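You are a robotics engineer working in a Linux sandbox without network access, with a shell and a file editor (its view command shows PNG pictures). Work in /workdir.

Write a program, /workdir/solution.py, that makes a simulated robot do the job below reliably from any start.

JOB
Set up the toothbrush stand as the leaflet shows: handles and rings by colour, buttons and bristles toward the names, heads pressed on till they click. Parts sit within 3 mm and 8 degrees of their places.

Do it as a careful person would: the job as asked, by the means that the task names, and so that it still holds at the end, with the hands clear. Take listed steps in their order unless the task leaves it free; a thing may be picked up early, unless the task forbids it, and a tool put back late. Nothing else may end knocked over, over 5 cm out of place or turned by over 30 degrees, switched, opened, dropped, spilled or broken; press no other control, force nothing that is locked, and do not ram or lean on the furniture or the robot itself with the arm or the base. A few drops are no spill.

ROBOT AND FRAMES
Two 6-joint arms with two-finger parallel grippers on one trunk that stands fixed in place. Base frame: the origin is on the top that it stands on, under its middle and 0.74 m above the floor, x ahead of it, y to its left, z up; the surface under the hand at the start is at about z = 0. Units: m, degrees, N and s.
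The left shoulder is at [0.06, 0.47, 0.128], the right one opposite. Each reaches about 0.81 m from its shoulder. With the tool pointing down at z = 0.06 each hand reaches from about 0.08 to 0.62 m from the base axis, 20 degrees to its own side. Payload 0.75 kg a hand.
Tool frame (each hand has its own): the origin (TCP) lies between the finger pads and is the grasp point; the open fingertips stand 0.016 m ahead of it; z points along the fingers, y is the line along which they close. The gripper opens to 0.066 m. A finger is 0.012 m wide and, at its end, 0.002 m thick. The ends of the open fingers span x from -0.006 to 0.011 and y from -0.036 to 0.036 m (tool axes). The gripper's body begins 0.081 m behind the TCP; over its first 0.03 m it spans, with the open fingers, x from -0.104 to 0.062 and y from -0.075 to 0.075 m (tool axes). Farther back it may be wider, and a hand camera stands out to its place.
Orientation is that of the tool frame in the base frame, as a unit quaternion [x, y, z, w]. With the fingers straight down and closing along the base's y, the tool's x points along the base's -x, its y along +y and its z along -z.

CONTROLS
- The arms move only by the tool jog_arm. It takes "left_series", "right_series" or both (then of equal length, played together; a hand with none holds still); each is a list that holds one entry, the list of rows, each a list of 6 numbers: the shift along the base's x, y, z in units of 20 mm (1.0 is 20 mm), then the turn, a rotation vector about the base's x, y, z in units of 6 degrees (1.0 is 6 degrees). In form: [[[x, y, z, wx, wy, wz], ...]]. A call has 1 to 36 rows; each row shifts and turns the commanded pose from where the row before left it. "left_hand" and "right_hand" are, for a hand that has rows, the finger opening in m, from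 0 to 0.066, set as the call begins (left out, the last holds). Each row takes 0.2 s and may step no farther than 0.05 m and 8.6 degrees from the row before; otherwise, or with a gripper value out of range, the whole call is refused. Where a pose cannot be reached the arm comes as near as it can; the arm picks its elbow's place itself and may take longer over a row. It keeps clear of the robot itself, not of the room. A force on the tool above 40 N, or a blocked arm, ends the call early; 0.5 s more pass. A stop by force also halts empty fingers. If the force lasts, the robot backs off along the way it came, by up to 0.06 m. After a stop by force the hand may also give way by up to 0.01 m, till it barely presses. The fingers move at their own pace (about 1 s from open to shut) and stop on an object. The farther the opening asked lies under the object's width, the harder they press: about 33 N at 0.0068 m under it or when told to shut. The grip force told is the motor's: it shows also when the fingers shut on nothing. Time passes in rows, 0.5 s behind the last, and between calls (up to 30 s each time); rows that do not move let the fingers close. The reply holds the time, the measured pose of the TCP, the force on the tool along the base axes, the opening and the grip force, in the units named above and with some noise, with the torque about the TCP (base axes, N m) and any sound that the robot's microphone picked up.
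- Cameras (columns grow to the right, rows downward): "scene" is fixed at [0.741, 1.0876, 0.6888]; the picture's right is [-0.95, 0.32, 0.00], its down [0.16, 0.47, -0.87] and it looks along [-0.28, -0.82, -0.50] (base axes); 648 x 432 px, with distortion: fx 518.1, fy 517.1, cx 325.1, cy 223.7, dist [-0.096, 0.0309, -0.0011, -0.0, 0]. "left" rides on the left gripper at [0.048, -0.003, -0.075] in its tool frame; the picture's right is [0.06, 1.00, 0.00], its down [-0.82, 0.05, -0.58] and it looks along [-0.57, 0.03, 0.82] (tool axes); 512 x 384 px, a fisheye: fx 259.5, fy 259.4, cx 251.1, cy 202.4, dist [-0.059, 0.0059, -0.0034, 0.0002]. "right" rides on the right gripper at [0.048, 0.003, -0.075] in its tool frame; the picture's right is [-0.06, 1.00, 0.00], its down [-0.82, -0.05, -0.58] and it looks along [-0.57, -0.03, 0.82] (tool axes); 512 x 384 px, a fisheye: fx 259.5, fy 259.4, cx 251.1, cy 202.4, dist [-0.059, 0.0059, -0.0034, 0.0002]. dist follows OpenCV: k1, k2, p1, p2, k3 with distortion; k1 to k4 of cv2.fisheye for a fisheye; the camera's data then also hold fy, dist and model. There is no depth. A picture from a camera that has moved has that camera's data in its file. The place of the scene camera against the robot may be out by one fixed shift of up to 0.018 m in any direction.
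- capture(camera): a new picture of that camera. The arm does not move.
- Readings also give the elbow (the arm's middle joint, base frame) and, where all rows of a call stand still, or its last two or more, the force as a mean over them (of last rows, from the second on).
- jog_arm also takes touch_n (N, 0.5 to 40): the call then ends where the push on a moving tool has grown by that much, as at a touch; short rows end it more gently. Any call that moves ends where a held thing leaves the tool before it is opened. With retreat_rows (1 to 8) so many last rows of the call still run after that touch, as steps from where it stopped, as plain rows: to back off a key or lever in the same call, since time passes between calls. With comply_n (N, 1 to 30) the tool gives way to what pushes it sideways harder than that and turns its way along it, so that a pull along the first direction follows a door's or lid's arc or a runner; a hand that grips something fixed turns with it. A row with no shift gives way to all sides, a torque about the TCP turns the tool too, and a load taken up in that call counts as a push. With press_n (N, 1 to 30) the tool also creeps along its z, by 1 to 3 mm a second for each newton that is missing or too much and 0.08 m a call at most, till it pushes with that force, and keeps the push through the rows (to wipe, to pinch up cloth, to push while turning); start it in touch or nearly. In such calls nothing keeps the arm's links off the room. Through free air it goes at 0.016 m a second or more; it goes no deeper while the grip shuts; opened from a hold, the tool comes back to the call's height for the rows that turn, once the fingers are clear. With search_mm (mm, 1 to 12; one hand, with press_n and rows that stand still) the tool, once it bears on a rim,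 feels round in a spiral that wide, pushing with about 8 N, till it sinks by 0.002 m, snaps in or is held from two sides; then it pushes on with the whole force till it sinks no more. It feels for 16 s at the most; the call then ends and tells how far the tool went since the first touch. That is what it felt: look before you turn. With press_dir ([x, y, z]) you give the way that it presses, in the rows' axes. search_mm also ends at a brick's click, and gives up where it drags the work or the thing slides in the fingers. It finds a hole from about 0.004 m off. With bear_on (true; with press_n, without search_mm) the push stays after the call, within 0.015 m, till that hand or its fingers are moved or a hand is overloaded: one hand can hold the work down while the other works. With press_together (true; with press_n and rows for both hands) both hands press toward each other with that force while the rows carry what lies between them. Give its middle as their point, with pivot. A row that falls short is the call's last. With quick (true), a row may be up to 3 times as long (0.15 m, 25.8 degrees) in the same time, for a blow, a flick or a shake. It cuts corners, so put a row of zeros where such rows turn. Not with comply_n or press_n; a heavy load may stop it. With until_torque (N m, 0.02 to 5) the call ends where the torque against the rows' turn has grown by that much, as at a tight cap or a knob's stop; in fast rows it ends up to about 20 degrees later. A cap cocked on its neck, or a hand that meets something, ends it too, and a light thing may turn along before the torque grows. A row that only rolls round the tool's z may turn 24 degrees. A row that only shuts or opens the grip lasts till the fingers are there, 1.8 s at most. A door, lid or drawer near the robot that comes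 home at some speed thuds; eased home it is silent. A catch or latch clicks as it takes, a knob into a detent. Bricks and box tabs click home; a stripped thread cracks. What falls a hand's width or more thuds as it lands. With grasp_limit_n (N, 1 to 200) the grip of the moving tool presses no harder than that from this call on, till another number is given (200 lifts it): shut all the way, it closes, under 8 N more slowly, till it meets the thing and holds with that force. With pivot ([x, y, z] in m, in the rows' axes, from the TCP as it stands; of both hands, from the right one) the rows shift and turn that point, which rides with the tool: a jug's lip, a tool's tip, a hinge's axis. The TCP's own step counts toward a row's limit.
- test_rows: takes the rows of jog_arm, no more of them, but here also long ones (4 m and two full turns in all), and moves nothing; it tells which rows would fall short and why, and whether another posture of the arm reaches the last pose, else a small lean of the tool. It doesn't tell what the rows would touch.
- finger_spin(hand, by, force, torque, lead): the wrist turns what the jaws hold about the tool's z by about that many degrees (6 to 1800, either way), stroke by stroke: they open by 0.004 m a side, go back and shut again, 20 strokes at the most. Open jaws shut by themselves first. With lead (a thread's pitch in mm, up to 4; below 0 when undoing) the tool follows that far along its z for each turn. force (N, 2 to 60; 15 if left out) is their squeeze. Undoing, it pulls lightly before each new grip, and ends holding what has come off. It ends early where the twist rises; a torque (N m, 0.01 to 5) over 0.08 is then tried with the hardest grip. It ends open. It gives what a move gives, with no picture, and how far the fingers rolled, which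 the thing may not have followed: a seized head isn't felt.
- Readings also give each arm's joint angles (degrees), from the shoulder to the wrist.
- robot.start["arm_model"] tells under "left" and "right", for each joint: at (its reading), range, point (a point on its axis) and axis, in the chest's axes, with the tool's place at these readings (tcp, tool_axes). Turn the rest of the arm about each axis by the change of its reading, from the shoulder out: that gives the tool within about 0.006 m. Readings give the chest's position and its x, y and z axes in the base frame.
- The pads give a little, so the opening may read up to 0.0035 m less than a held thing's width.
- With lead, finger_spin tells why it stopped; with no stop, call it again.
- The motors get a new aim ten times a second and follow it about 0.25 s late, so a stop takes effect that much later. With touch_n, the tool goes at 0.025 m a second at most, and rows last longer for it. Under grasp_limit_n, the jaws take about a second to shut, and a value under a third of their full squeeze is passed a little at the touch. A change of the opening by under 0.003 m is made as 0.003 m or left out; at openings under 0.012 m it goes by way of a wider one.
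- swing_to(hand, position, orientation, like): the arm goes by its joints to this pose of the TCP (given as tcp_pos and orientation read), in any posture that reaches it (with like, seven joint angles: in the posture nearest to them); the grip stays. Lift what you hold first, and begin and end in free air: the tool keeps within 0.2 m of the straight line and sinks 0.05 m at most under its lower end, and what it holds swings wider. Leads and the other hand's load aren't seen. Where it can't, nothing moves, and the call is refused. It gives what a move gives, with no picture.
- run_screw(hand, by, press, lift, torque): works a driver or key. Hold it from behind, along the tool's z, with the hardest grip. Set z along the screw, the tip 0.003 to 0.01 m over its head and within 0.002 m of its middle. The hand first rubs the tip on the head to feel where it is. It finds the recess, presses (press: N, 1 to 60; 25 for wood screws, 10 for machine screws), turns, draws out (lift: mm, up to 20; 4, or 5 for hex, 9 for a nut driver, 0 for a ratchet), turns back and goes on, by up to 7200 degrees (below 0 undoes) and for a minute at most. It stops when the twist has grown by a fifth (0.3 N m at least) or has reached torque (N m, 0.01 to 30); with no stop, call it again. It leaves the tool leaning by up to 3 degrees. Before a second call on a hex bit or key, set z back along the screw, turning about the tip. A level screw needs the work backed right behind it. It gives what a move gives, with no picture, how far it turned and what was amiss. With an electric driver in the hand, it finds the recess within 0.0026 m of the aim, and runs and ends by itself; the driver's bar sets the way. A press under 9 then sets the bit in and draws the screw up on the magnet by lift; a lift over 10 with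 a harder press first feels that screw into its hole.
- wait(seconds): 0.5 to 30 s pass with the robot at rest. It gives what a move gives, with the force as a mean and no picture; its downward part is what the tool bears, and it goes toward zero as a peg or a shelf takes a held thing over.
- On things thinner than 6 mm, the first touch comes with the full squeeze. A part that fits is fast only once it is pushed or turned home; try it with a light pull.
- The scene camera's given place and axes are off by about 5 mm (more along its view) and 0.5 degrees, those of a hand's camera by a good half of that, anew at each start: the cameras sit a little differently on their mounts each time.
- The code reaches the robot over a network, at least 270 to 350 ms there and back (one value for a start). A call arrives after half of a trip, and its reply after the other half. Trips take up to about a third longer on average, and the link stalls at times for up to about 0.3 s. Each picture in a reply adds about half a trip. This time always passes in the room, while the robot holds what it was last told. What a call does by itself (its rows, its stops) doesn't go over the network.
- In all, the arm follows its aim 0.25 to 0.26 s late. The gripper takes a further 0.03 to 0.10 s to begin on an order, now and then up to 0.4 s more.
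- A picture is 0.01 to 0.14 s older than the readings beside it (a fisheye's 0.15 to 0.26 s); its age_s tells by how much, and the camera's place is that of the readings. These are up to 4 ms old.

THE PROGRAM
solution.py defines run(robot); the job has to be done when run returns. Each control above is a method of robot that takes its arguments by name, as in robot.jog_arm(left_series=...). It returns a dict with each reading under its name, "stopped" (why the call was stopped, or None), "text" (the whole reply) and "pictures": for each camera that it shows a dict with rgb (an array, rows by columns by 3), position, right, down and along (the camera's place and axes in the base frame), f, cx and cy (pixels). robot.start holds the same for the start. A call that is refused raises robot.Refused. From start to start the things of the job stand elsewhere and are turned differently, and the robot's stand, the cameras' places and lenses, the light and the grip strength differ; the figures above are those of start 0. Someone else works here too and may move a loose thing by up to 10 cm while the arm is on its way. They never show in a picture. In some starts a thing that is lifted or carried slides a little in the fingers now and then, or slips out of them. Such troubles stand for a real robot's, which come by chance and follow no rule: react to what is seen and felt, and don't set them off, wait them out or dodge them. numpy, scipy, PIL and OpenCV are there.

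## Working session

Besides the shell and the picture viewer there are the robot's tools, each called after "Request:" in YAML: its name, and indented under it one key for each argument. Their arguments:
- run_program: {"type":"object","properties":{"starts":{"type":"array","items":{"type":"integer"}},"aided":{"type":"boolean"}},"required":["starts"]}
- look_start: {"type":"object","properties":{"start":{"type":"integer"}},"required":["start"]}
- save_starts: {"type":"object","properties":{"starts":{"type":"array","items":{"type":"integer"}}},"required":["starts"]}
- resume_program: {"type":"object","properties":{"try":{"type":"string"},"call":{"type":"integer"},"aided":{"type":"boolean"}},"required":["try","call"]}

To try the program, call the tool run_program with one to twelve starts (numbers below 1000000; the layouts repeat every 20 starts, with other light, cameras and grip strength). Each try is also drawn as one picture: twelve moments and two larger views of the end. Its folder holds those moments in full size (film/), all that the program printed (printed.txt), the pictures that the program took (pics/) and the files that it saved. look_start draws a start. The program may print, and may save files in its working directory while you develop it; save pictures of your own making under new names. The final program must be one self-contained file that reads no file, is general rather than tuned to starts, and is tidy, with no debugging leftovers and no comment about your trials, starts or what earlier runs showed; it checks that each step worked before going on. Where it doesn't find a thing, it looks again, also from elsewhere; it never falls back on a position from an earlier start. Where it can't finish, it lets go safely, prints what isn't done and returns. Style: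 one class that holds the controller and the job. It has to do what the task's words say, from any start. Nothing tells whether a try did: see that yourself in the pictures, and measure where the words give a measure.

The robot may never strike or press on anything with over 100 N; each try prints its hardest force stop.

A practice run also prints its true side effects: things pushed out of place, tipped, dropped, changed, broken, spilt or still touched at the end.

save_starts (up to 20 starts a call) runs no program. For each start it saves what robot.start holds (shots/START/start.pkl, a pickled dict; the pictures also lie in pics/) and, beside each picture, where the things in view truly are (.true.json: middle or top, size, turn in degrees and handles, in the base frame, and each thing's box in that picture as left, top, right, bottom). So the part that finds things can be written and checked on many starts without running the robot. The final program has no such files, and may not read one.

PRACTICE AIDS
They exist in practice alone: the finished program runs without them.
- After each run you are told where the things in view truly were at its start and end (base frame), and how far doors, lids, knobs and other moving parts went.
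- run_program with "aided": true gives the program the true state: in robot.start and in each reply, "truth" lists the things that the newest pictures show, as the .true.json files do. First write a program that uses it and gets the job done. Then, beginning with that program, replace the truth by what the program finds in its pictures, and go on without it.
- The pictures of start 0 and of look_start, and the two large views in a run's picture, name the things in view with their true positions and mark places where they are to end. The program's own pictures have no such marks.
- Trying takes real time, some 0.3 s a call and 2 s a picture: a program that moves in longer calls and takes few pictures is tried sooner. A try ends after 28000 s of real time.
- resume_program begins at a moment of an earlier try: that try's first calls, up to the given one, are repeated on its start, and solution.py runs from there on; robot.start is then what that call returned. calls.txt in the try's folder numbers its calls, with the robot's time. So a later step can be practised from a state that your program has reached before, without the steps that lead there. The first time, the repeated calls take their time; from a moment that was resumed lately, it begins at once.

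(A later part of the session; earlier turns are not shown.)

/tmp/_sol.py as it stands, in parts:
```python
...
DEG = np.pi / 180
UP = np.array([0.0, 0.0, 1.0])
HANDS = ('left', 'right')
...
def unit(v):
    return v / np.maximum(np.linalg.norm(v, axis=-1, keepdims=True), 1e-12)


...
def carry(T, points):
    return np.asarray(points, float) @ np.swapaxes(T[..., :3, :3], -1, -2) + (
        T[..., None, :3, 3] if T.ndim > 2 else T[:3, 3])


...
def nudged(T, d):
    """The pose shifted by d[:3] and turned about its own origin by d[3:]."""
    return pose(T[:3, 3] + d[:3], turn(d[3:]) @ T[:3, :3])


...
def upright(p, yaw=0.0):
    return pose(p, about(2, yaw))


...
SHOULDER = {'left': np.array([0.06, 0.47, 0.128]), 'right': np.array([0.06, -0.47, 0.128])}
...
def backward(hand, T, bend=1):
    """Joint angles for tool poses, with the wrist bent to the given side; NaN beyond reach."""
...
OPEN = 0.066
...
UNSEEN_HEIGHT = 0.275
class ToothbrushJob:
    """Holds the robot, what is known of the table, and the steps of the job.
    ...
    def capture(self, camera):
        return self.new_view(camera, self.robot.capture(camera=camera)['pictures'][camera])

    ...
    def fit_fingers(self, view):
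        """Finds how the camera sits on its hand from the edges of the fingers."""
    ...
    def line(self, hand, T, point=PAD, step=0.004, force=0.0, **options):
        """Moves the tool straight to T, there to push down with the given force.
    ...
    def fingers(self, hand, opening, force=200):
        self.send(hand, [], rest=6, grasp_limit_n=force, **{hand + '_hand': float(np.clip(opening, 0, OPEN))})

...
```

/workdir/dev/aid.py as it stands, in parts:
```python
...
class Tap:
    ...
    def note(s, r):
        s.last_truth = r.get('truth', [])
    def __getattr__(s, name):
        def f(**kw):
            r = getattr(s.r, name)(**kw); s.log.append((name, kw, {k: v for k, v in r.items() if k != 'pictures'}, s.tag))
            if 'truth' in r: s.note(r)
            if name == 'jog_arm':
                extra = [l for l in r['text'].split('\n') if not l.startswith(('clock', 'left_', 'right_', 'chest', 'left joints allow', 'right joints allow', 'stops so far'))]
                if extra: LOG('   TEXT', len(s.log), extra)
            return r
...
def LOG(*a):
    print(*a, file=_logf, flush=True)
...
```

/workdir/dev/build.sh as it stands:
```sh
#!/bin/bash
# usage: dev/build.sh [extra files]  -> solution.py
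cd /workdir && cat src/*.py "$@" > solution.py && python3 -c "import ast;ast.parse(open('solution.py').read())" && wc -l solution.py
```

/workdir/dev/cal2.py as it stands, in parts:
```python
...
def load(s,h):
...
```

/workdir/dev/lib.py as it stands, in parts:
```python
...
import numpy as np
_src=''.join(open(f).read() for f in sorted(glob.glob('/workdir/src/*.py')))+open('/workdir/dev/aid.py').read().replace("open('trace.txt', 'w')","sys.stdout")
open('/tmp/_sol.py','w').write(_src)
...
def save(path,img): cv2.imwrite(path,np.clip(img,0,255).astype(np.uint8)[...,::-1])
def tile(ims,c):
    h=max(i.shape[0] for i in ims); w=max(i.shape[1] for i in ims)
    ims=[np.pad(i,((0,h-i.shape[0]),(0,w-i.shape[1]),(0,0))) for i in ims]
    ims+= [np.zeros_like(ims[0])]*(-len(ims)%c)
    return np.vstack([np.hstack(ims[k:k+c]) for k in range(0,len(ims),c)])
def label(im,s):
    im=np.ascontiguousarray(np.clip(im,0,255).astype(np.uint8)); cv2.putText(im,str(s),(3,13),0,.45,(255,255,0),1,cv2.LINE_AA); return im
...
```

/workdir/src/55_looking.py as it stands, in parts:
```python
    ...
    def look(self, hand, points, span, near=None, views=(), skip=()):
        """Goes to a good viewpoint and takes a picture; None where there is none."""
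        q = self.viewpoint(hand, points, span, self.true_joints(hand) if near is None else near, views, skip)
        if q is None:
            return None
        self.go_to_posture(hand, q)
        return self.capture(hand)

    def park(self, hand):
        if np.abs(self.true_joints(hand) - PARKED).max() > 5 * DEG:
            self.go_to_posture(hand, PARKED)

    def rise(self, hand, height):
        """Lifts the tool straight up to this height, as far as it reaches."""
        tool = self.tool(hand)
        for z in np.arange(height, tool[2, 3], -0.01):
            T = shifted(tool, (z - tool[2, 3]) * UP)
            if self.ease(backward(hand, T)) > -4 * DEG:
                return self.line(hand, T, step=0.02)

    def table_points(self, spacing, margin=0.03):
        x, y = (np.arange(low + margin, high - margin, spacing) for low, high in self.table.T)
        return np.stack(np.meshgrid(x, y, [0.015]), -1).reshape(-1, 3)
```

View /tmp/m.png

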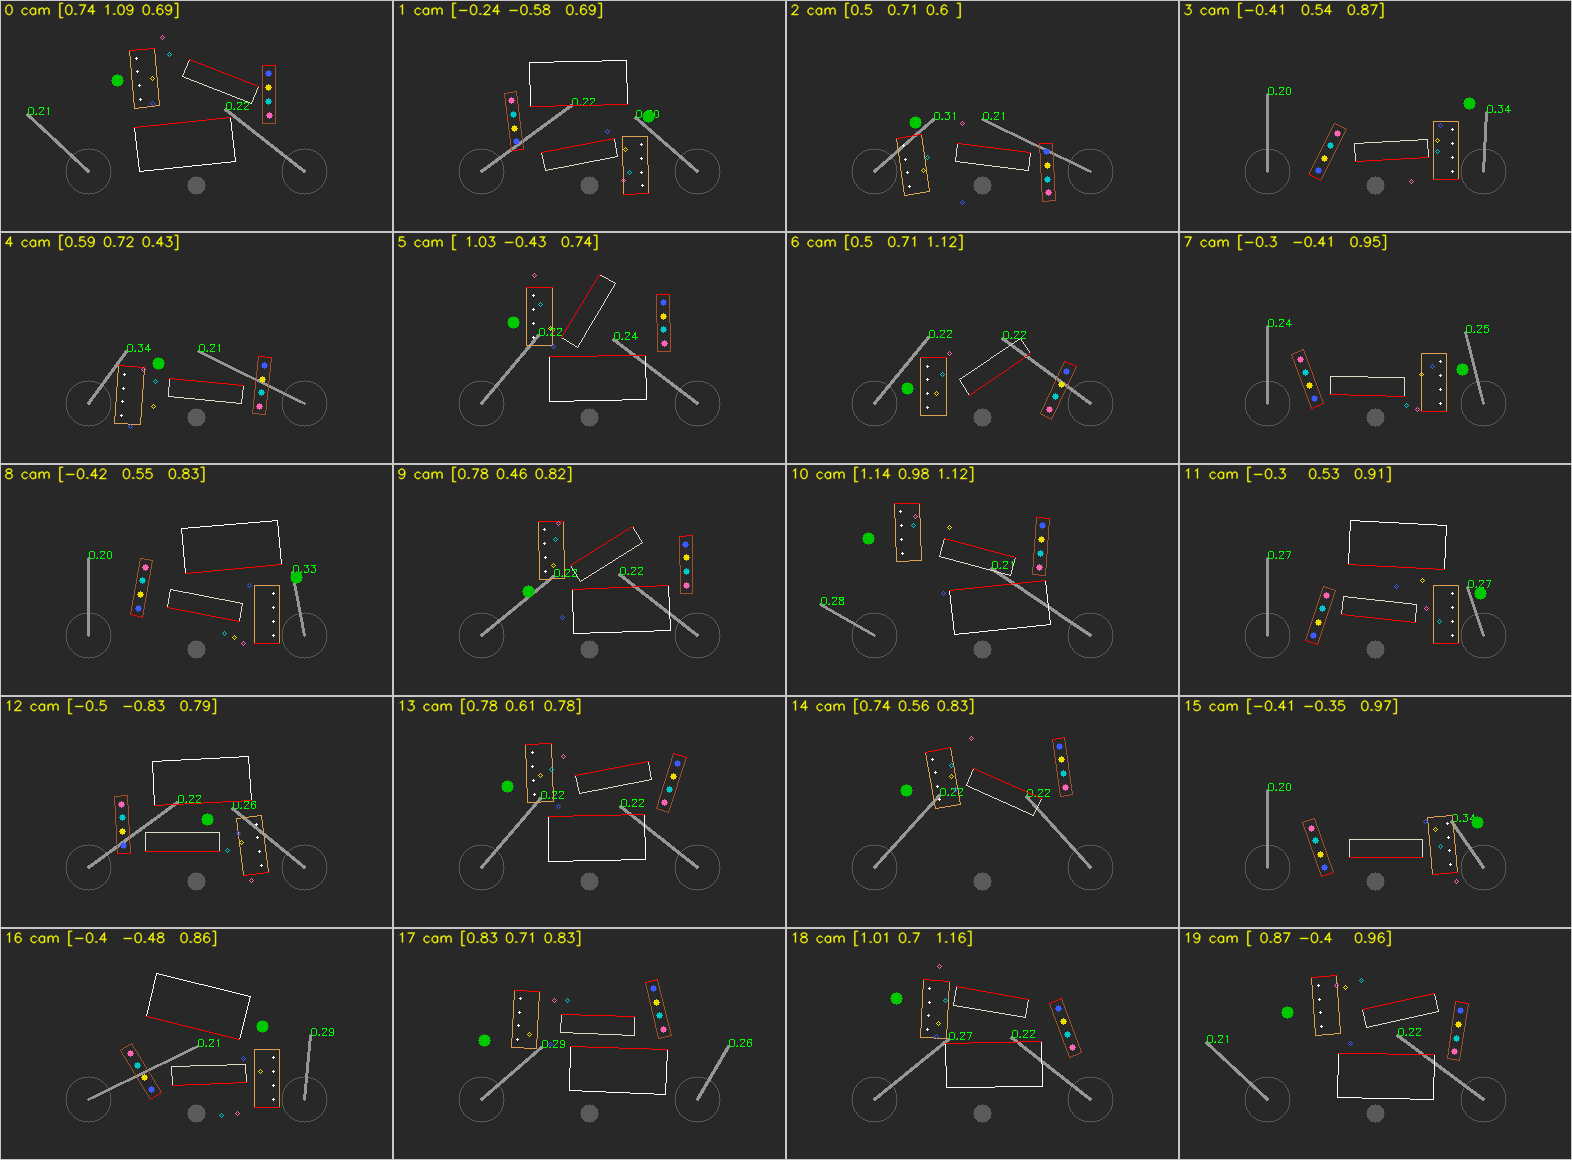

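View /tmp/m2.png

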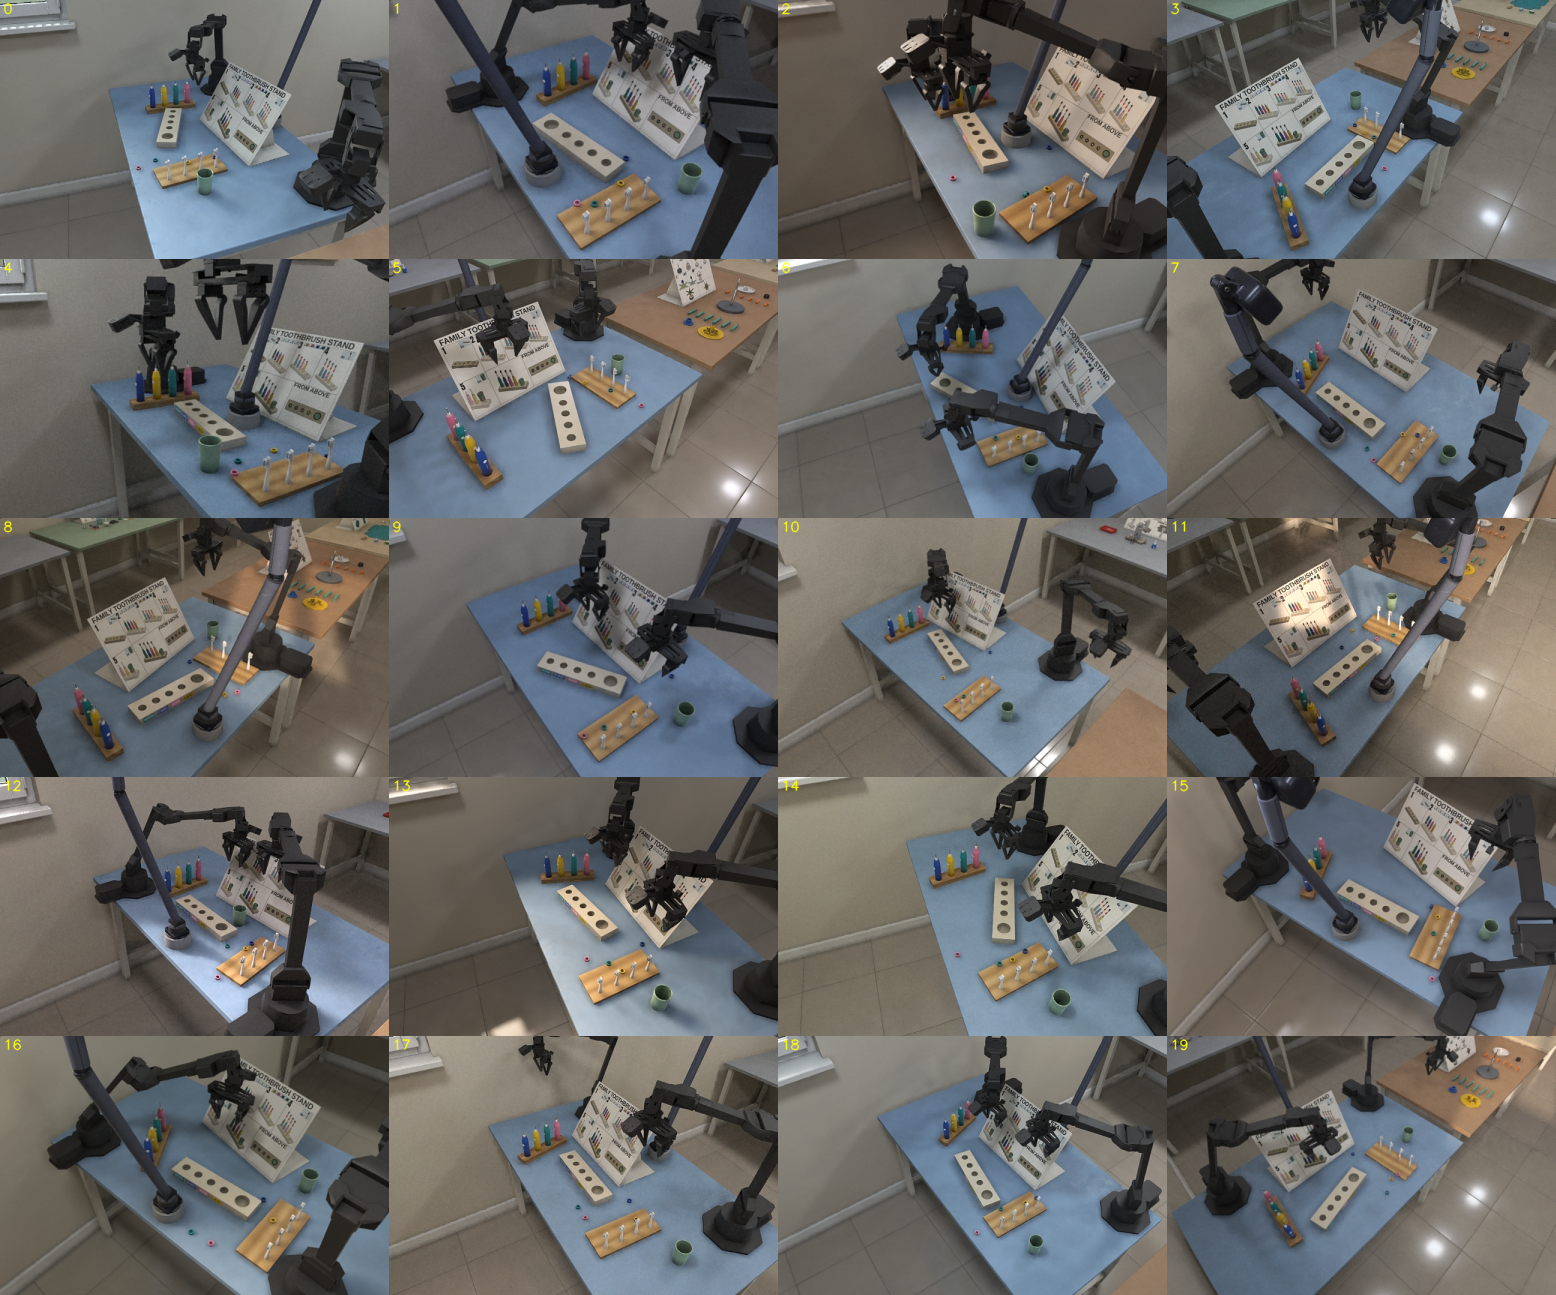

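```bash
cd /workdir && python3 - <<'EOF'
import re
s=open('src/55_looking.py').read()
old=s[s.index('    def rise(self'):s.index('    def table_points')]
new='''    def rise(self, hand, height):
        """Lifts the tool straight up to this height, leaning it outward as far as its reach asks."""
        tool = self.tool(hand)
        axis = np.cross(unit((tool[:3, 3] - SHOULDER[hand]) * [1, 1, 0]), UP)
        lifted = [nudged(tool, np.r_[max(height - tool[2, 3], 0) * UP, axis * lean]) for lean in np.arange(0, 50, 5) * DEG]
        ease = self.ease(backward(hand, np.array(lifted)))
        self.line(hand, lifted[np.minimum(ease, 0).argmax()], step=0.02)

'''
s=s.replace(old,new); open('src/55_looking.py','w').write(s)
s=open('dev/aid.py').read()
s=s.replace("if 'truth' in r: s.note(r)","if 'truth' in r: s.note(r)\n            if name == 'capture': s.picture = r['pictures'][kw['camera']]")
open('dev/aid.py','w').write(s)
EOF
cat > dev/exp4.py <<'EOF'
def run(robot):
    robot = Tap(robot); job = ToothbrushJob(robot); rec = []
    def keep(v): rec.append(dict(cam=v.name, picture=robot.picture, stances=v.stances, truth=robot.last_truth)); return v
    try:
        st = next(t for t in robot.start['truth'] if t['name'].endswith('stand')); S = upright(np.array(st['centre']) * [1, 1, 0], st['yaw'] * DEG)
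        for h in HANDS: job.fingers(h, OPEN); job.rise(h, UNSEEN_HEIGHT + .05); LOG(h, 'risen', job.tool(h)[:3, 3])
        for h in HANDS: job.park(h); v = keep(job.capture(h)); LOG('fingers', job.fit_fingers(v))
        keep(job.capture('scene'))
        pts = job.table_points(.06); pts = pts[(np.abs(pts[:, 0] - S[0, 3]) < .3) & (np.abs(pts[:, 1]) < .5)]
        sp = carry(S, np.c_[np.linspace(-.16, .16, 40), np.zeros(40), np.full(40, .035)])
        for h in HANDS:
            views = []
            for k in range(3):
                t = time.time(); v = job.look(h, np.vstack([pts, sp]), (.35, .6), views=views); LOG(h, v is not None, job.tool(h)[:3, 3], time.time() - t)
                if v: views.append(keep(v)); job.fit_fingers(v)
            job.park(h)
    except Exception:
        import traceback; LOG(traceback.format_exc()); print(traceback.format_exc()[-300:])
    pickle.dump(dict(start=robot.start, rec=rec), open('rec.pkl', 'wb'))
EOF
dev/build.sh dev/aid.py dev/exp4.py
```

```text
1130 solution.py
```

Request:
run_program:
  starts: [20,21,22,36]
  aided: true

```text
start 20: the program ran to its end; ended at 77 s after 25 calls; force stops 0; side effects: none; picture: runs/014_start20/film.png
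truly, at the start (base frame, m): toothbrush stand middle [0.45, -0.105, 0.015], turned 69.0 degrees; teal brush handle middle [0.364, -0.315, 0.08], turned 76.0 degrees; teal marker ring middle [0.569, 0.119, 0.004], turned -133.0 degrees; blue brush handle middle [0.484, -0.314, 0.08], turned 99.0 degrees; blue marker ring middle [0.354, 0.192, 0.016], turned -147.0 degrees; pink brush handle middle [0.304, -0.316, 0.08], turned 84.0 degrees; pink marker ring middle [0.64, 0.149, 0.004], turned -26.0 degrees; yellow brush handle middle [0.424, -0.315, 0.08], turned 106.0 degrees; yellow marker ring middle [0.463, 0.192, 0.016], turned 122.0 degrees; green rinse cup middle [0.453, 0.344, 0.038], turned -28.0 degrees; fresh brush head middle [0.553, 0.261, 0.052], turned 95.0 degrees; fresh brush head middle [0.494, 0.255, 0.052], turned 95.0 degrees; fresh brush head middle [0.434, 0.25, 0.052], turned 95.0 degrees; fresh brush head middle [0.374, 0.245, 0.052], turned 95.0 degrees; peg board middle [0.464, 0.225, 0.014], turned 95.0 degrees; leaflet middle [0.177, 0.051, 0.133], turned 96.0 degrees
truly, at the end (base frame, m): toothbrush stand middle [0.45, -0.105, 0.015], turned 69.0 degrees; teal brush handle middle [0.364, -0.315, 0.08], turned 76.0 degrees; teal marker ring middle [0.569, 0.119, 0.004], turned -133.0 degrees; blue brush handle middle [0.484, -0.314, 0.08], turned 99.0 degrees; blue marker ring middle [0.354, 0.192, 0.016], turned -147.0 degrees; pink brush handle middle [0.304, -0.316, 0.08], turned 84.0 degrees; pink marker ring middle [0.64, 0.149, 0.004], turned -26.0 degrees; yellow brush handle middle [0.424, -0.315, 0.08], turned 106.0 degrees; yellow marker ring middle [0.463, 0.192, 0.016], turned 122.0 degrees; green rinse cup middle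 [0.453, 0.344, 0.038], turned -28.0 degrees; fresh brush head middle [0.553, 0.261, 0.052], turned 95.0 degrees; fresh brush head middle [0.494, 0.255, 0.052], turned 95.0 degrees; fresh brush head middle [0.434, 0.25, 0.052], turned 95.0 degrees; fresh brush head middle [0.374, 0.245, 0.052], turned 95.0 degrees

start 21: the program ran to its end; ended at 101 s after 27 calls; force stops 0; side effects: none; picture: runs/014_start21/film.png
truly, at the start (base frame, m): toothbrush stand middle [0.134, 0.042, 0.015], turned 101.0 degrees; teal brush handle middle [0.307, 0.331, 0.08], turned -97.0 degrees; teal marker ring middle [0.056, -0.173, 0.016], turned -89.0 degrees; blue brush handle middle [0.188, 0.317, 0.08], turned -74.0 degrees; blue marker ring middle [0.233, -0.079, 0.004], turned -39.0 degrees; pink brush handle middle [0.366, 0.338, 0.08], turned -89.0 degrees; pink marker ring middle [0.02, -0.147, 0.016], turned -122.0 degrees; yellow brush handle middle [0.247, 0.324, 0.08], turned -67.0 degrees; yellow marker ring middle [0.153, -0.155, 0.016], turned -172.0 degrees; green rinse cup middle [0.3, -0.257, 0.038], turned -171.0 degrees; fresh brush head middle [-0.006, -0.229, 0.052], turned -89.0 degrees; fresh brush head middle [0.054, -0.228, 0.052], turned -89.0 degrees; fresh brush head middle [0.114, -0.227, 0.052], turned -89.0 degrees; fresh brush head middle [0.174, -0.226, 0.052], turned -89.0 degrees; leaflet middle [0.441, 0.048, 0.133], turned -89.0 degrees; peg board middle [0.086, -0.199, 0.014], turned -89.0 degrees
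truly, at the end (base frame, m): toothbrush stand middle [0.134, 0.042, 0.015], turned 101.0 degrees; teal brush handle middle [0.307, 0.331, 0.08], turned -97.0 degrees; teal marker ring middle [0.056, -0.173, 0.016], turned -89.0 degrees; blue brush handle middle [0.188, 0.317, 0.08], turned -74.0 degrees; blue marker ring middle [0.233, -0.079, 0.004], turned -39.0 degrees; pink brush handle middle [0.366, 0.338, 0.08], turned -89.0 degrees; pink marker ring middle [0.02, -0.147, 0.016], turned -122.0 degrees; yellow brush handle middle [0.247, 0.324, 0.08], turned -67.0 degrees; yellow marker ring middle [0.153, -0.155, 0.016], turned -172.0 degrees; green rinse cup middle [0.3, -0.257, 0.038], turned -171.0 degrees; fresh brush head middle [-0.006, -0.229, 0.052], turned -89.0 degrees; fresh brush head middle [0.054, -0.228, 0.052], turned -89.0 degrees; fresh brush head middle [0.114, -0.227, 0.052], turned -89.0 degrees; fresh brush head middle [0.174, -0.226, 0.052], turned -89.0 degrees

start 22: the program ran to its end; ended at 98 s after 27 calls; force stops 0; side effects: none; picture: runs/014_start22/film.png
truly, at the start (base frame, m): toothbrush stand middle [0.122, -0.047, 0.015], turned 83.0 degrees; teal marker ring middle [0.12, 0.241, 0.008], turned 13.0 degrees; blue brush handle middle [0.146, -0.278, 0.08], turned 102.0 degrees; blue marker ring middle [-0.074, 0.089, 0.004], turned -154.0 degrees; pink marker ring middle [0.269, 0.089, 0.004], turned 45.0 degrees; yellow brush handle middle [0.086, -0.281, 0.08], turned 109.0 degrees; yellow marker ring middle [0.063, 0.257, 0.016], turned -53.0 degrees; green rinse cup middle [0.273, 0.291, 0.038], turned -41.0 degrees; fresh brush head middle [0.174, 0.344, 0.052], turned 98.0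 degrees; fresh brush head middle [0.115, 0.335, 0.052], turned 98.0 degrees; fresh brush head middle [0.055, 0.327, 0.052], turned 98.0 degrees; fresh brush head middle [-0.004, 0.319, 0.052], turned 98.0 degrees; handle block middle [0.056, -0.282, 0.012], turned 93.0 degrees; peg board middle [0.087, 0.303, 0.014], turned 98.0 degrees
truly, at the end (base frame, m): toothbrush stand middle [0.122, -0.047, 0.015], turned 83.0 degrees; teal brush handle middle [0.026, -0.284, 0.08], turned 79.0 degrees; teal marker ring middle [0.12, 0.241, 0.008], turned 13.0 degrees; blue brush handle middle [0.146, -0.278, 0.08], turned 102.0 degrees; blue marker ring middle [-0.074, 0.089, 0.004], turned -154.0 degrees; pink brush handle middle [-0.034, -0.287, 0.08], turned 87.0 degrees; pink marker ring middle [0.269, 0.089, 0.004], turned 45.0 degrees; yellow brush handle middle [0.086, -0.281, 0.08], turned 109.0 degrees; yellow marker ring middle [0.063, 0.257, 0.016], turned -53.0 degrees; green rinse cup middle [0.273, 0.291, 0.038], turned -41.0 degrees; fresh brush head middle [0.174, 0.344, 0.052], turned 98.0 degrees; fresh brush head middle [0.115, 0.335, 0.052], turned 98.0 degrees; fresh brush head middle [0.055, 0.327, 0.052], turned 98.0 degrees; fresh brush head middle [-0.004, 0.319, 0.052], turned 98.0 degrees

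start 36: the program ran to its end; ended at 78 s after 25 calls; force stops 0; side effects: none; picture: runs/014_start36/film.png
truly, at the start (base frame, m): toothbrush stand middle [0.167, -0.054, 0.015], turned -88.0 degrees; teal brush handle middle [0.206, 0.257, 0.08], turned -73.0 degrees; teal marker ring middle [-0.012, -0.109, 0.004], turned -159.0 degrees; blue brush handle middle [0.104, 0.195, 0.08], turned -50.0 degrees; blue marker ring middle [0.239, -0.206, 0.004], turned 179.0 degrees; pink brush handle middle [0.258, 0.288, 0.08], turned -65.0 degrees; pink marker ring middle [-0.004, -0.18, 0.004], turned -172.0 degrees; yellow brush handle middle [0.155, 0.226, 0.08], turned -43.0 degrees; yellow marker ring middle [0.18, -0.278, 0.016], turned -90.0 degrees; green rinse cup middle [0.378, -0.288, 0.038], turned 115.0 degrees; fresh brush head middle [0.058, -0.333, 0.052], turned -90.0 degrees; fresh brush head middle [0.118, -0.333, 0.052], turned -90.0 degrees; fresh brush head middle [0.178, -0.333, 0.052], turned -90.0 degrees; fresh brush head middle [0.238, -0.333, 0.052], turned -90.0 degrees; peg board middle [0.15, -0.305, 0.014], turned -90.0 degrees; handle block middle [0.181, 0.241, 0.012], turned -59.0 degrees
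truly, at the end (base frame, m): toothbrush stand middle [0.167, -0.054, 0.015], turned -88.0 degrees; teal brush handle middle [0.206, 0.257, 0.08], turned -73.0 degrees; teal marker ring middle [-0.012, -0.109, 0.004], turned -159.0 degrees; blue brush handle middle [0.104, 0.195, 0.08], turned -50.0 degrees; blue marker ring middle [0.239, -0.206, 0.004], turned 179.0 degrees; pink brush handle middle [0.258, 0.288, 0.08], turned -65.0 degrees; pink marker ring middle [-0.004, -0.18, 0.004], turned -172.0 degrees; yellow brush handle middle [0.155, 0.226, 0.08], turned -43.0 degrees; yellow marker ring middle [0.18, -0.278, 0.016], turned -90.0 degrees; green rinse cup middle [0.378, -0.288, 0.038], turned 115.0 degrees; fresh brush head middle [0.058, -0.333, 0.052], turned -90.0 degrees; fresh brush head middle [0.118, -0.333, 0.052], turned -90.0 degrees; fresh brush head middle [0.178, -0.333, 0.052], turned -90.0 degrees; fresh brush head middle [0.238, -0.333, 0.052], turned -90.0 degrees
```

```bash
cd /workdir && cat runs/014_start20/trace.txt runs/014_start22/trace.txt | cut -c1-150 && cat > /tmp/a.py <<'EOF'
exec(open('/workdir/dev/lib.py').read())
ims=[]
for r in ('014_start20','014_start22'):
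    d=pickle.load(open(f'/workdir/runs/{r}/rec.pkl','rb'))
    ims+=[label(cv2.resize(np.asarray(x['picture']['rgb']),(400,300),interpolation=cv2.INTER_AREA),x['cam']) for x in d['rec'] if x['cam']!='scene']
save('/tmp/m.png',tile(ims,4))
EOF
python3 /tmp/a.py
```

```text
left risen [0.3633 0.2079 0.3227]
right risen [ 0.32   -0.145   0.3233]
fingers True
fingers True
left True [0.3163 0.2733 0.3663] 2.8391268253326416
left True [0.0145 0.0901 0.3425] 3.780093193054199
left True [0.0349 0.0891 0.3663] 1.8581860065460205
right True [ 0.2865 -0.4469  0.3603] 2.743253707885742
right True [ 0.208  -0.0679  0.3366] 5.578109264373779
right True [ 0.3591 -0.1203  0.3158] 3.99924373626709
left risen [0.2969 0.2962 0.3259]
right risen [ 0.2816 -0.0499  0.3241]
fingers True
fingers True
left True [0.3428 0.312  0.3675] 3.35430908203125
left True [0.0396 0.0146 0.3154] 5.476841449737549
left True [-0.0876  0.2496  0.3309] 6.121179819107056
right True [ 0.3694 -0.4054  0.3441] 3.947148323059082
right True [ 0.1308 -0.0977  0.3859] 4.443576335906982
right True [-0.0998 -0.2651  0.3502] 4.354234218597412
```

View /tmp/m.png

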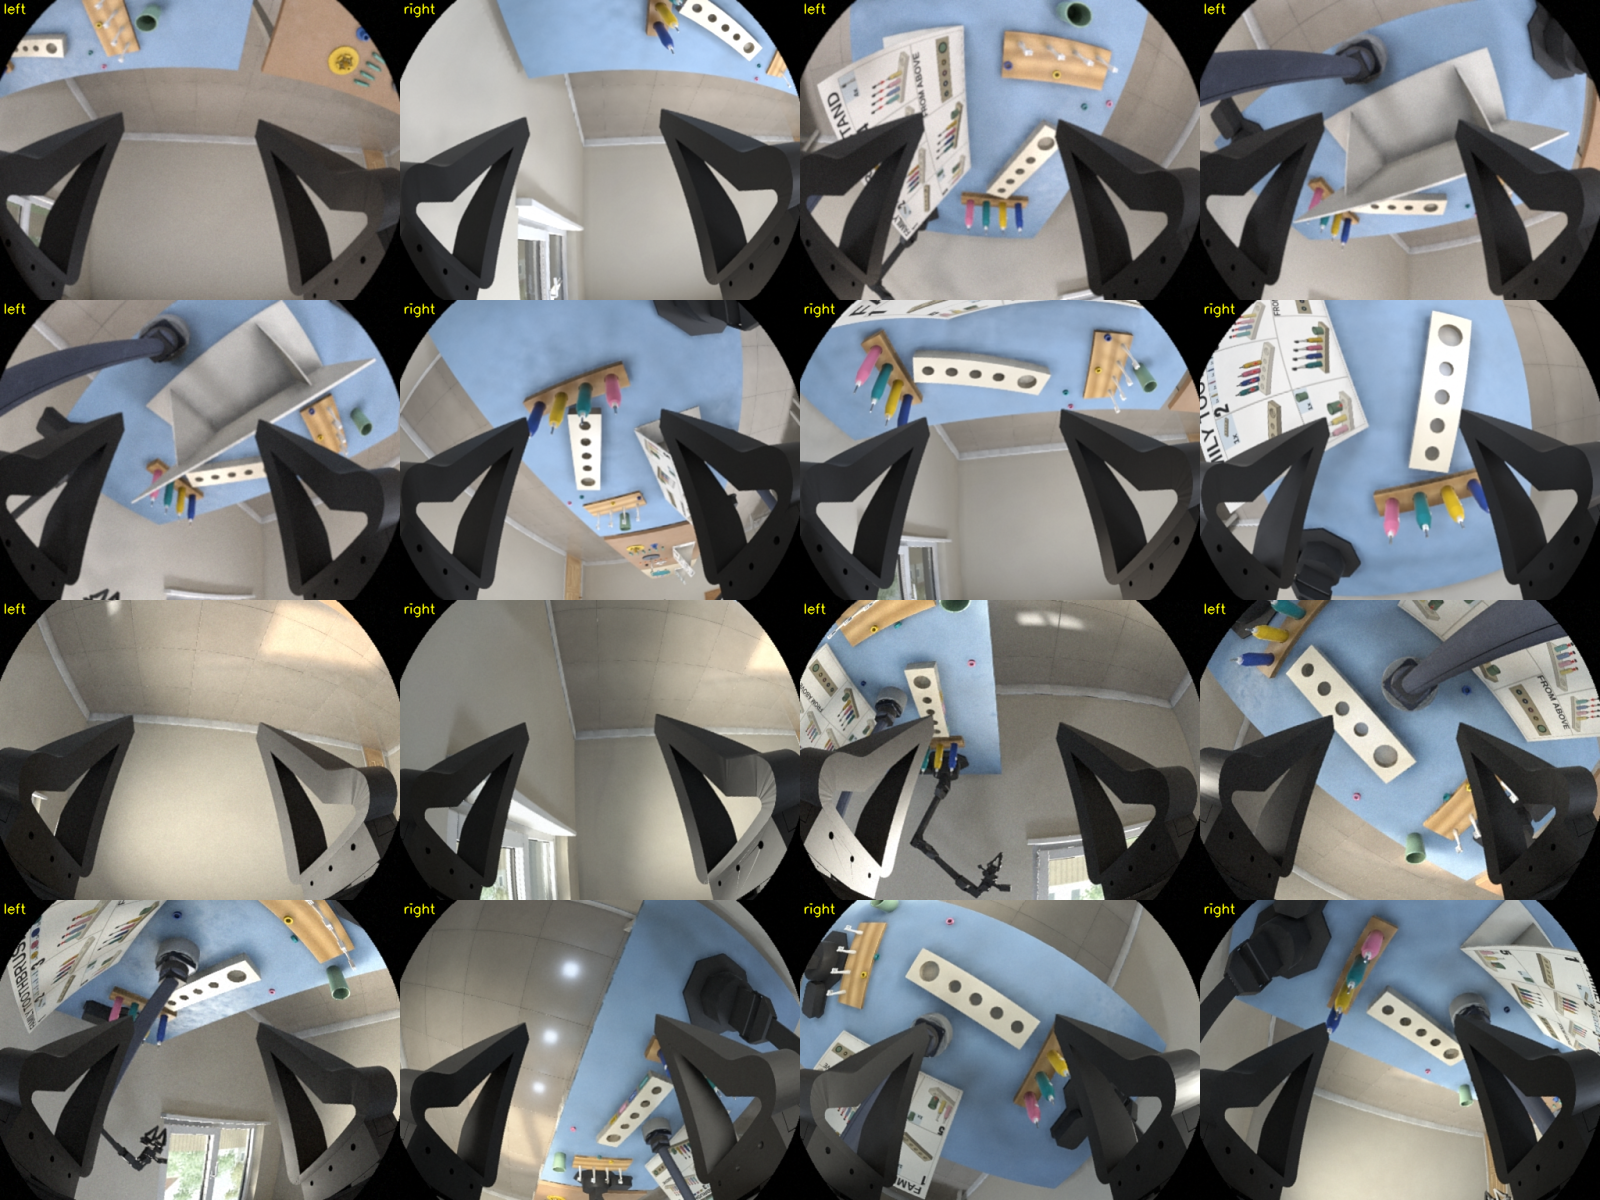

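Request:
save_starts:
  starts: [40,41,42,43,44,45,46,47,48,49,50,51,52,53,54,55,56,57,58,59]

```text
shots/40: start.pkl, pics/000_scene.true.json, pics/000_right.true.json, pics/000_left.true.json
shots/41: start.pkl, pics/000_scene.true.json, pics/000_right.true.json, pics/000_left.true.json
shots/42: start.pkl, pics/000_scene.true.json, pics/000_right.true.json, pics/000_left.true.json
shots/43: start.pkl, pics/000_scene.true.json, pics/000_right.true.json, pics/000_left.true.json
shots/44: start.pkl, pics/000_scene.true.json, pics/000_right.true.json, pics/000_left.true.json
shots/45: start.pkl, pics/000_scene.true.json, pics/000_right.true.json, pics/000_left.true.json
shots/46: start.pkl, pics/000_scene.true.json, pics/000_right.true.json, pics/000_left.true.json
shots/47: start.pkl, pics/000_scene.true.json, pics/000_right.true.json, pics/000_left.true.json
shots/48: start.pkl, pics/000_scene.true.json, pics/000_right.true.json, pics/000_left.true.json
shots/49: start.pkl, pics/000_scene.true.json, pics/000_right.true.json, pics/000_left.true.json
shots/50: start.pkl, pics/000_scene.true.json, pics/000_right.true.json, pics/000_left.true.json
shots/51: start.pkl, pics/000_scene.true.json, pics/000_right.true.json, pics/000_left.true.json
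shots/52: start.pkl, pics/000_scene.true.json, pics/000_right.true.json, pics/000_left.true.json
shots/53: start.pkl, pics/000_scene.true.json, pics/000_right.true.json, pics/000_left.true.json
shots/54: start.pkl, pics/000_scene.true.json, pics/000_right.true.json, pics/000_left.true.json
shots/55: start.pkl, pics/000_scene.true.json, pics/000_right.true.json, pics/000_left.true.json
shots/56: start.pkl, pics/000_scene.true.json, pics/000_right.true.json, pics/000_left.true.json
shots/57: start.pkl, pics/000_scene.true.json, pics/000_right.true.json, pics/000_left.true.json
shots/58: start.pkl, pics/000_scene.true.json, pics/000_right.true.json, pics/000_left.true.json
shots/59: start.pkl, pics/000_scene.true.json, pics/000_right.true.json, pics/000_left.true.json
```

Request:
run_program:
  starts: [24,25,32,35,31]
  aided: true

```text
start 24: the program ran to its end; ended at 90 s after 26 calls; force stops 0; side effects: none; picture: runs/016_start24/film.png
truly, at the start (base frame, m): toothbrush stand middle [0.113, -0.04, 0.015], turned 85.0 degrees; teal brush handle middle [0.106, -0.281, 0.08], turned 70.0 degrees; teal marker ring middle [0.156, 0.179, 0.004], turned 143.0 degrees; blue brush handle middle [0.225, -0.294, 0.08], turned 93.0 degrees; blue marker ring middle [-0.042, 0.288, 0.008], turned 81.0 degrees; pink brush handle middle [0.046, -0.275, 0.08], turned 78.0 degrees; pink marker ring middle [0.208, 0.232, 0.016], turned 0.0 degrees; yellow brush handle middle [0.165, -0.288, 0.08], turned 100.0 degrees; yellow marker ring middle [0.045, 0.186, 0.004], turned 73.0 degrees; green rinse cup middle [0.231, 0.166, 0.038], turned 105.0 degrees; fresh brush head middle [0.188, 0.313, 0.052], turned 86.0 degrees; fresh brush head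 middle [0.128, 0.317, 0.052], turned 86.0 degrees; fresh brush head middle [0.069, 0.321, 0.052], turned 86.0 degrees; fresh brush head middle [0.009, 0.325, 0.052], turned 86.0 degrees; peg board middle [0.094, 0.291, 0.014], turned 86.0 degrees; handle block middle [0.136, -0.284, 0.012], turned 84.0 degrees
truly, at the end (base frame, m): toothbrush stand middle [0.113, -0.04, 0.015], turned 85.0 degrees; teal brush handle middle [0.106, -0.281, 0.08], turned 70.0 degrees; teal marker ring middle [0.156, 0.179, 0.004], turned 143.0 degrees; blue brush handle middle [0.225, -0.294, 0.08], turned 93.0 degrees; blue marker ring middle [-0.042, 0.288, 0.008], turned 81.0 degrees; pink brush handle middle [0.046, -0.275, 0.08], turned 78.0 degrees; pink marker ring middle [0.208, 0.232, 0.016], turned 0.0 degrees; yellow brush handle middle [0.165, -0.288, 0.08], turned 100.0 degrees; yellow marker ring middle [0.045, 0.186, 0.004], turned 73.0 degrees; green rinse cup middle [0.231, 0.166, 0.038], turned 105.0 degrees; fresh brush head middle [0.188, 0.313, 0.052], turned 86.0 degrees; fresh brush head middle [0.128, 0.317, 0.052], turned 86.0 degrees; fresh brush head middle [0.069, 0.321, 0.052], turned 86.0 degrees; fresh brush head middle [0.009, 0.325, 0.052], turned 86.0 degrees

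start 25: the program ran to its end; ended at 78 s after 25 calls; force stops 0; side effects: none; picture: runs/016_start25/film.png
truly, at the start (base frame, m): toothbrush stand middle [0.462, 0.003, 0.015], turned 149.0 degrees; teal brush handle middle [0.379, -0.323, 0.08], turned 77.0 degrees; teal marker ring middle [0.487, 0.211, 0.016], turned 65.0 degrees; blue brush handle middle [0.499, -0.322, 0.08], turned 100.0 degrees; blue marker ring middle [0.307, 0.158, 0.009], turned -131.0 degrees; pink brush handle middle [0.319, -0.324, 0.08], turned 85.0 degrees; pink marker ring middle [0.614, 0.239, 0.004], turned 119.0 degrees; yellow brush handle middle [0.439, -0.322, 0.08], turned 107.0 degrees; yellow marker ring middle [0.386, 0.171, 0.016], turned 134.0 degrees; green rinse cup middle [0.413, 0.329, 0.038], turned -70.0 degrees; fresh brush head middle [0.53, 0.245, 0.052], turned 90.0 degrees; fresh brush head middle [0.47, 0.245, 0.052], turned 90.0 degrees; fresh brush head middle [0.41, 0.244, 0.052], turned 90.0 degrees; fresh brush head middle [0.35, 0.244, 0.052], turned 90.0 degrees; peg board middle [0.438, 0.217, 0.014], turned 90.0 degrees; leaflet middle [0.169, -0.036, 0.133], turned 91.0 degrees
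truly, at the end (base frame, m): toothbrush stand middle [0.462, 0.003, 0.015], turned 149.0 degrees; teal brush handle middle [0.379, -0.323, 0.08], turned 77.0 degrees; teal marker ring middle [0.487, 0.211, 0.016], turned 65.0 degrees; blue brush handle middle [0.499, -0.322, 0.08], turned 100.0 degrees; blue marker ring middle [0.307, 0.158, 0.009], turned -131.0 degrees; pink brush handle middle [0.319, -0.324, 0.08], turned 85.0 degrees; pink marker ring middle [0.614, 0.239, 0.004], turned 119.0 degrees; yellow brush handle middle [0.439, -0.322, 0.08], turned 107.0 degrees; yellow marker ring middle [0.386, 0.171, 0.016], turned 134.0 degrees; green rinse cup middle [0.413, 0.329, 0.038], turned -70.0 degrees; fresh brush head middle [0.53, 0.245, 0.052], turned 90.0 degrees; fresh brush head middle [0.47, 0.245, 0.052], turned 90.0 degrees; fresh brush head middle [0.41, 0.244, 0.052], turned 90.0 degrees; fresh brush head middle [0.35, 0.244, 0.052], turned 90.0 degrees

start 32: the program ran to its end; ended at 94 s after 26 calls; force stops 0; side effects: none; picture: runs/016_start32/film.png
truly, at the start (base frame, m): toothbrush stand middle [0.17, 0.06, 0.015], turned -90.0 degrees; teal brush handle middle [0.274, 0.322, 0.08], turned -101.0 degrees; teal marker ring middle [0.133, -0.133, 0.004], turned 99.0 degrees; blue brush handle middle [0.154, 0.317, 0.08], turned -78.0 degrees; blue marker ring middle [0.206, -0.184, 0.016], turned 82.0 degrees; pink brush handle middle [0.334, 0.325, 0.08], turned -93.0 degrees; pink marker ring middle [0.002, -0.239, 0.004], turned -175.0 degrees; yellow brush handle middle [0.214, 0.32, 0.08], turned -71.0 degrees; yellow marker ring middle [0.167, -0.194, 0.016], turned 111.0 degrees; green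 rinse cup middle [0.266, -0.046, 0.038], turned 39.0 degrees; fresh brush head middle [0.066, -0.283, 0.052], turned -83.0 degrees; fresh brush head middle [0.126, -0.275, 0.052], turned -83.0 degrees; fresh brush head middle [0.185, -0.267, 0.052], turned -83.0 degrees; fresh brush head middle [0.245, -0.26, 0.052], turned -83.0 degrees; leaflet middle [0.435, -0.023, 0.133], turned -87.0 degrees; peg board middle [0.154, -0.243, 0.014], turned -83.0 degrees
truly, at the end (base frame, m): toothbrush stand middle [0.17, 0.06, 0.015], turned -90.0 degrees; teal brush handle middle [0.274, 0.322, 0.08], turned -101.0 degrees; blue brush handle middle [0.154, 0.317, 0.08], turned -78.0 degrees; pink brush handle middle [0.334, 0.325, 0.08], turned -93.0 degrees; pink marker ring middle [0.002, -0.239, 0.004], turned -175.0 degrees; yellow brush handle middle [0.214, 0.32, 0.08], turned -71.0 degrees; green rinse cup middle [0.266, -0.046, 0.038], turned 39.0 degrees; fresh brush head middle [0.066, -0.283, 0.052], turned -83.0 degrees; fresh brush head middle [0.126, -0.275, 0.052], turned -83.0 degrees; fresh brush head middle [0.185, -0.267, 0.052], turned -83.0 degrees; fresh brush head middle [0.245, -0.26, 0.052], turned -83.0 degrees

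start 35: the program ran to its end; ended at 87 s after 27 calls; force stops 0; side effects: none; picture: runs/016_start35/film.png
truly, at the start (base frame, m): toothbrush stand middle [0.141, -0.046, 0.015], turned -90.0 degrees; teal brush handle middle [0.174, 0.259, 0.08], turned -85.0 degrees; teal marker ring middle [0.152, -0.281, 0.016], turned 85.0 degrees; blue brush handle middle [0.06, 0.22, 0.08], turned -62.0 degrees; blue marker ring middle [0.26, -0.219, 0.008], turned 9.0 degrees; pink brush handle middle [0.23, 0.279, 0.08], turned -77.0 degrees; pink marker ring middle [-0.001, -0.353, 0.004], turned 92.0 degrees; yellow brush handle middle [0.117, 0.239, 0.08], turned -55.0 degrees; yellow marker ring middle [0.224, -0.263, 0.016], turned 114.0 degrees; green rinse cup middle [0.255, -0.443, 0.038], turned -13.0 degrees; fresh brush head middle [0.068, -0.328, 0.052], turned -85.0 degrees; fresh brush head middle [0.128, -0.323, 0.052], turned -85.0 degrees; fresh brush head middle [0.187, -0.318, 0.052], turned -85.0 degrees; fresh brush head middle [0.247, -0.313, 0.052], turned -85.0 degrees; peg board middle [0.157, -0.293, 0.014], turned -85.0 degrees; leaflet middle [0.467, -0.127, 0.133], turned -107.0 degrees
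truly, at the end (base frame, m): toothbrush stand middle [0.141, -0.046, 0.015], turned -90.0 degrees; teal brush handle middle [0.174, 0.259, 0.08], turned -85.0 degrees; teal marker ring middle [0.152, -0.281, 0.016], turned 85.0 degrees; blue brush handle middle [0.06, 0.22, 0.08], turned -62.0 degrees; blue marker ring middle [0.26, -0.219, 0.008], turned 9.0 degrees; pink brush handle middle [0.23, 0.279, 0.08], turned -77.0 degrees; pink marker ring middle [-0.001, -0.353, 0.004], turned 92.0 degrees; yellow brush handle middle [0.117, 0.239, 0.08], turned -55.0 degrees; yellow marker ring middle [0.224, -0.263, 0.016], turned 114.0 degrees; green rinse cup middle [0.255, -0.443, 0.038], turned -13.0 degrees; fresh brush head middle [0.068, -0.328, 0.052], turned -85.0 degrees; fresh brush head middle [0.128, -0.323, 0.052], turned -85.0 degrees; fresh brush head middle [0.187, -0.318, 0.052], turned -85.0 degrees; fresh brush head middle [0.247, -0.313, 0.052], turned -85.0 degrees

start 31: the program ran to its end; ended at 71 s after 24 calls; force stops 0; side effects: none; picture: runs/016_start31/film.png
truly, at the start (base frame, m): toothbrush stand middle [0.171, -0.017, 0.015], turned -96.0 degrees; teal brush handle middle [0.174, 0.231, 0.08], turned -122.0 degrees; teal marker ring middle [0.12, -0.278, 0.016], turned -90.0 degrees; blue brush handle middle [0.06, 0.268, 0.08], turned -99.0 degrees; blue marker ring middle [0.27, -0.091, 0.004], turned -166.0 degrees; pink brush handle middle [0.231, 0.212, 0.08], turned -114.0 degrees; pink marker ring middle [0.174, -0.223, 0.004], turned -54.0 degrees; yellow brush handle middle [0.117, 0.25, 0.08], turned -92.0 degrees; yellow marker ring middle [0.299, -0.204, 0.004], turned 170.0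 degrees; green rinse cup middle [0.242, -0.455, 0.038], turned 162.0 degrees; fresh brush head middle [0.058, -0.333, 0.052], turned -90.0 degrees; fresh brush head middle [0.118, -0.333, 0.052], turned -90.0 degrees; fresh brush head middle [0.178, -0.333, 0.052], turned -90.0 degrees; fresh brush head middle [0.238, -0.333, 0.052], turned -90.0 degrees; handle block middle [0.146, 0.24, 0.012], turned -108.0 degrees; peg board middle [0.15, -0.305, 0.014], turned -90.0 degrees
truly, at the end (base frame, m): toothbrush stand middle [0.171, -0.017, 0.015], turned -96.0 degrees; teal brush handle middle [0.174, 0.231, 0.08], turned -122.0 degrees; teal marker ring middle [0.12, -0.278, 0.016], turned -90.0 degrees; blue brush handle middle [0.06, 0.268, 0.08], turned -99.0 degrees; blue marker ring middle [0.27, -0.091, 0.004], turned -166.0 degrees; pink brush handle middle [0.231, 0.212, 0.08], turned -114.0 degrees; pink marker ring middle [0.174, -0.223, 0.004], turned -54.0 degrees; yellow brush handle middle [0.117, 0.25, 0.08], turned -92.0 degrees; yellow marker ring middle [0.299, -0.204, 0.004], turned 170.0 degrees; green rinse cup middle [0.242, -0.455, 0.038], turned 162.0 degrees; fresh brush head middle [0.058, -0.333, 0.052], turned -90.0 degrees; fresh brush head middle [0.118, -0.333, 0.052], turned -90.0 degrees; fresh brush head middle [0.178, -0.333, 0.052], turned -90.0 degrees; fresh brush head middle [0.238, -0.333, 0.052], turned -90.0 degrees
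```

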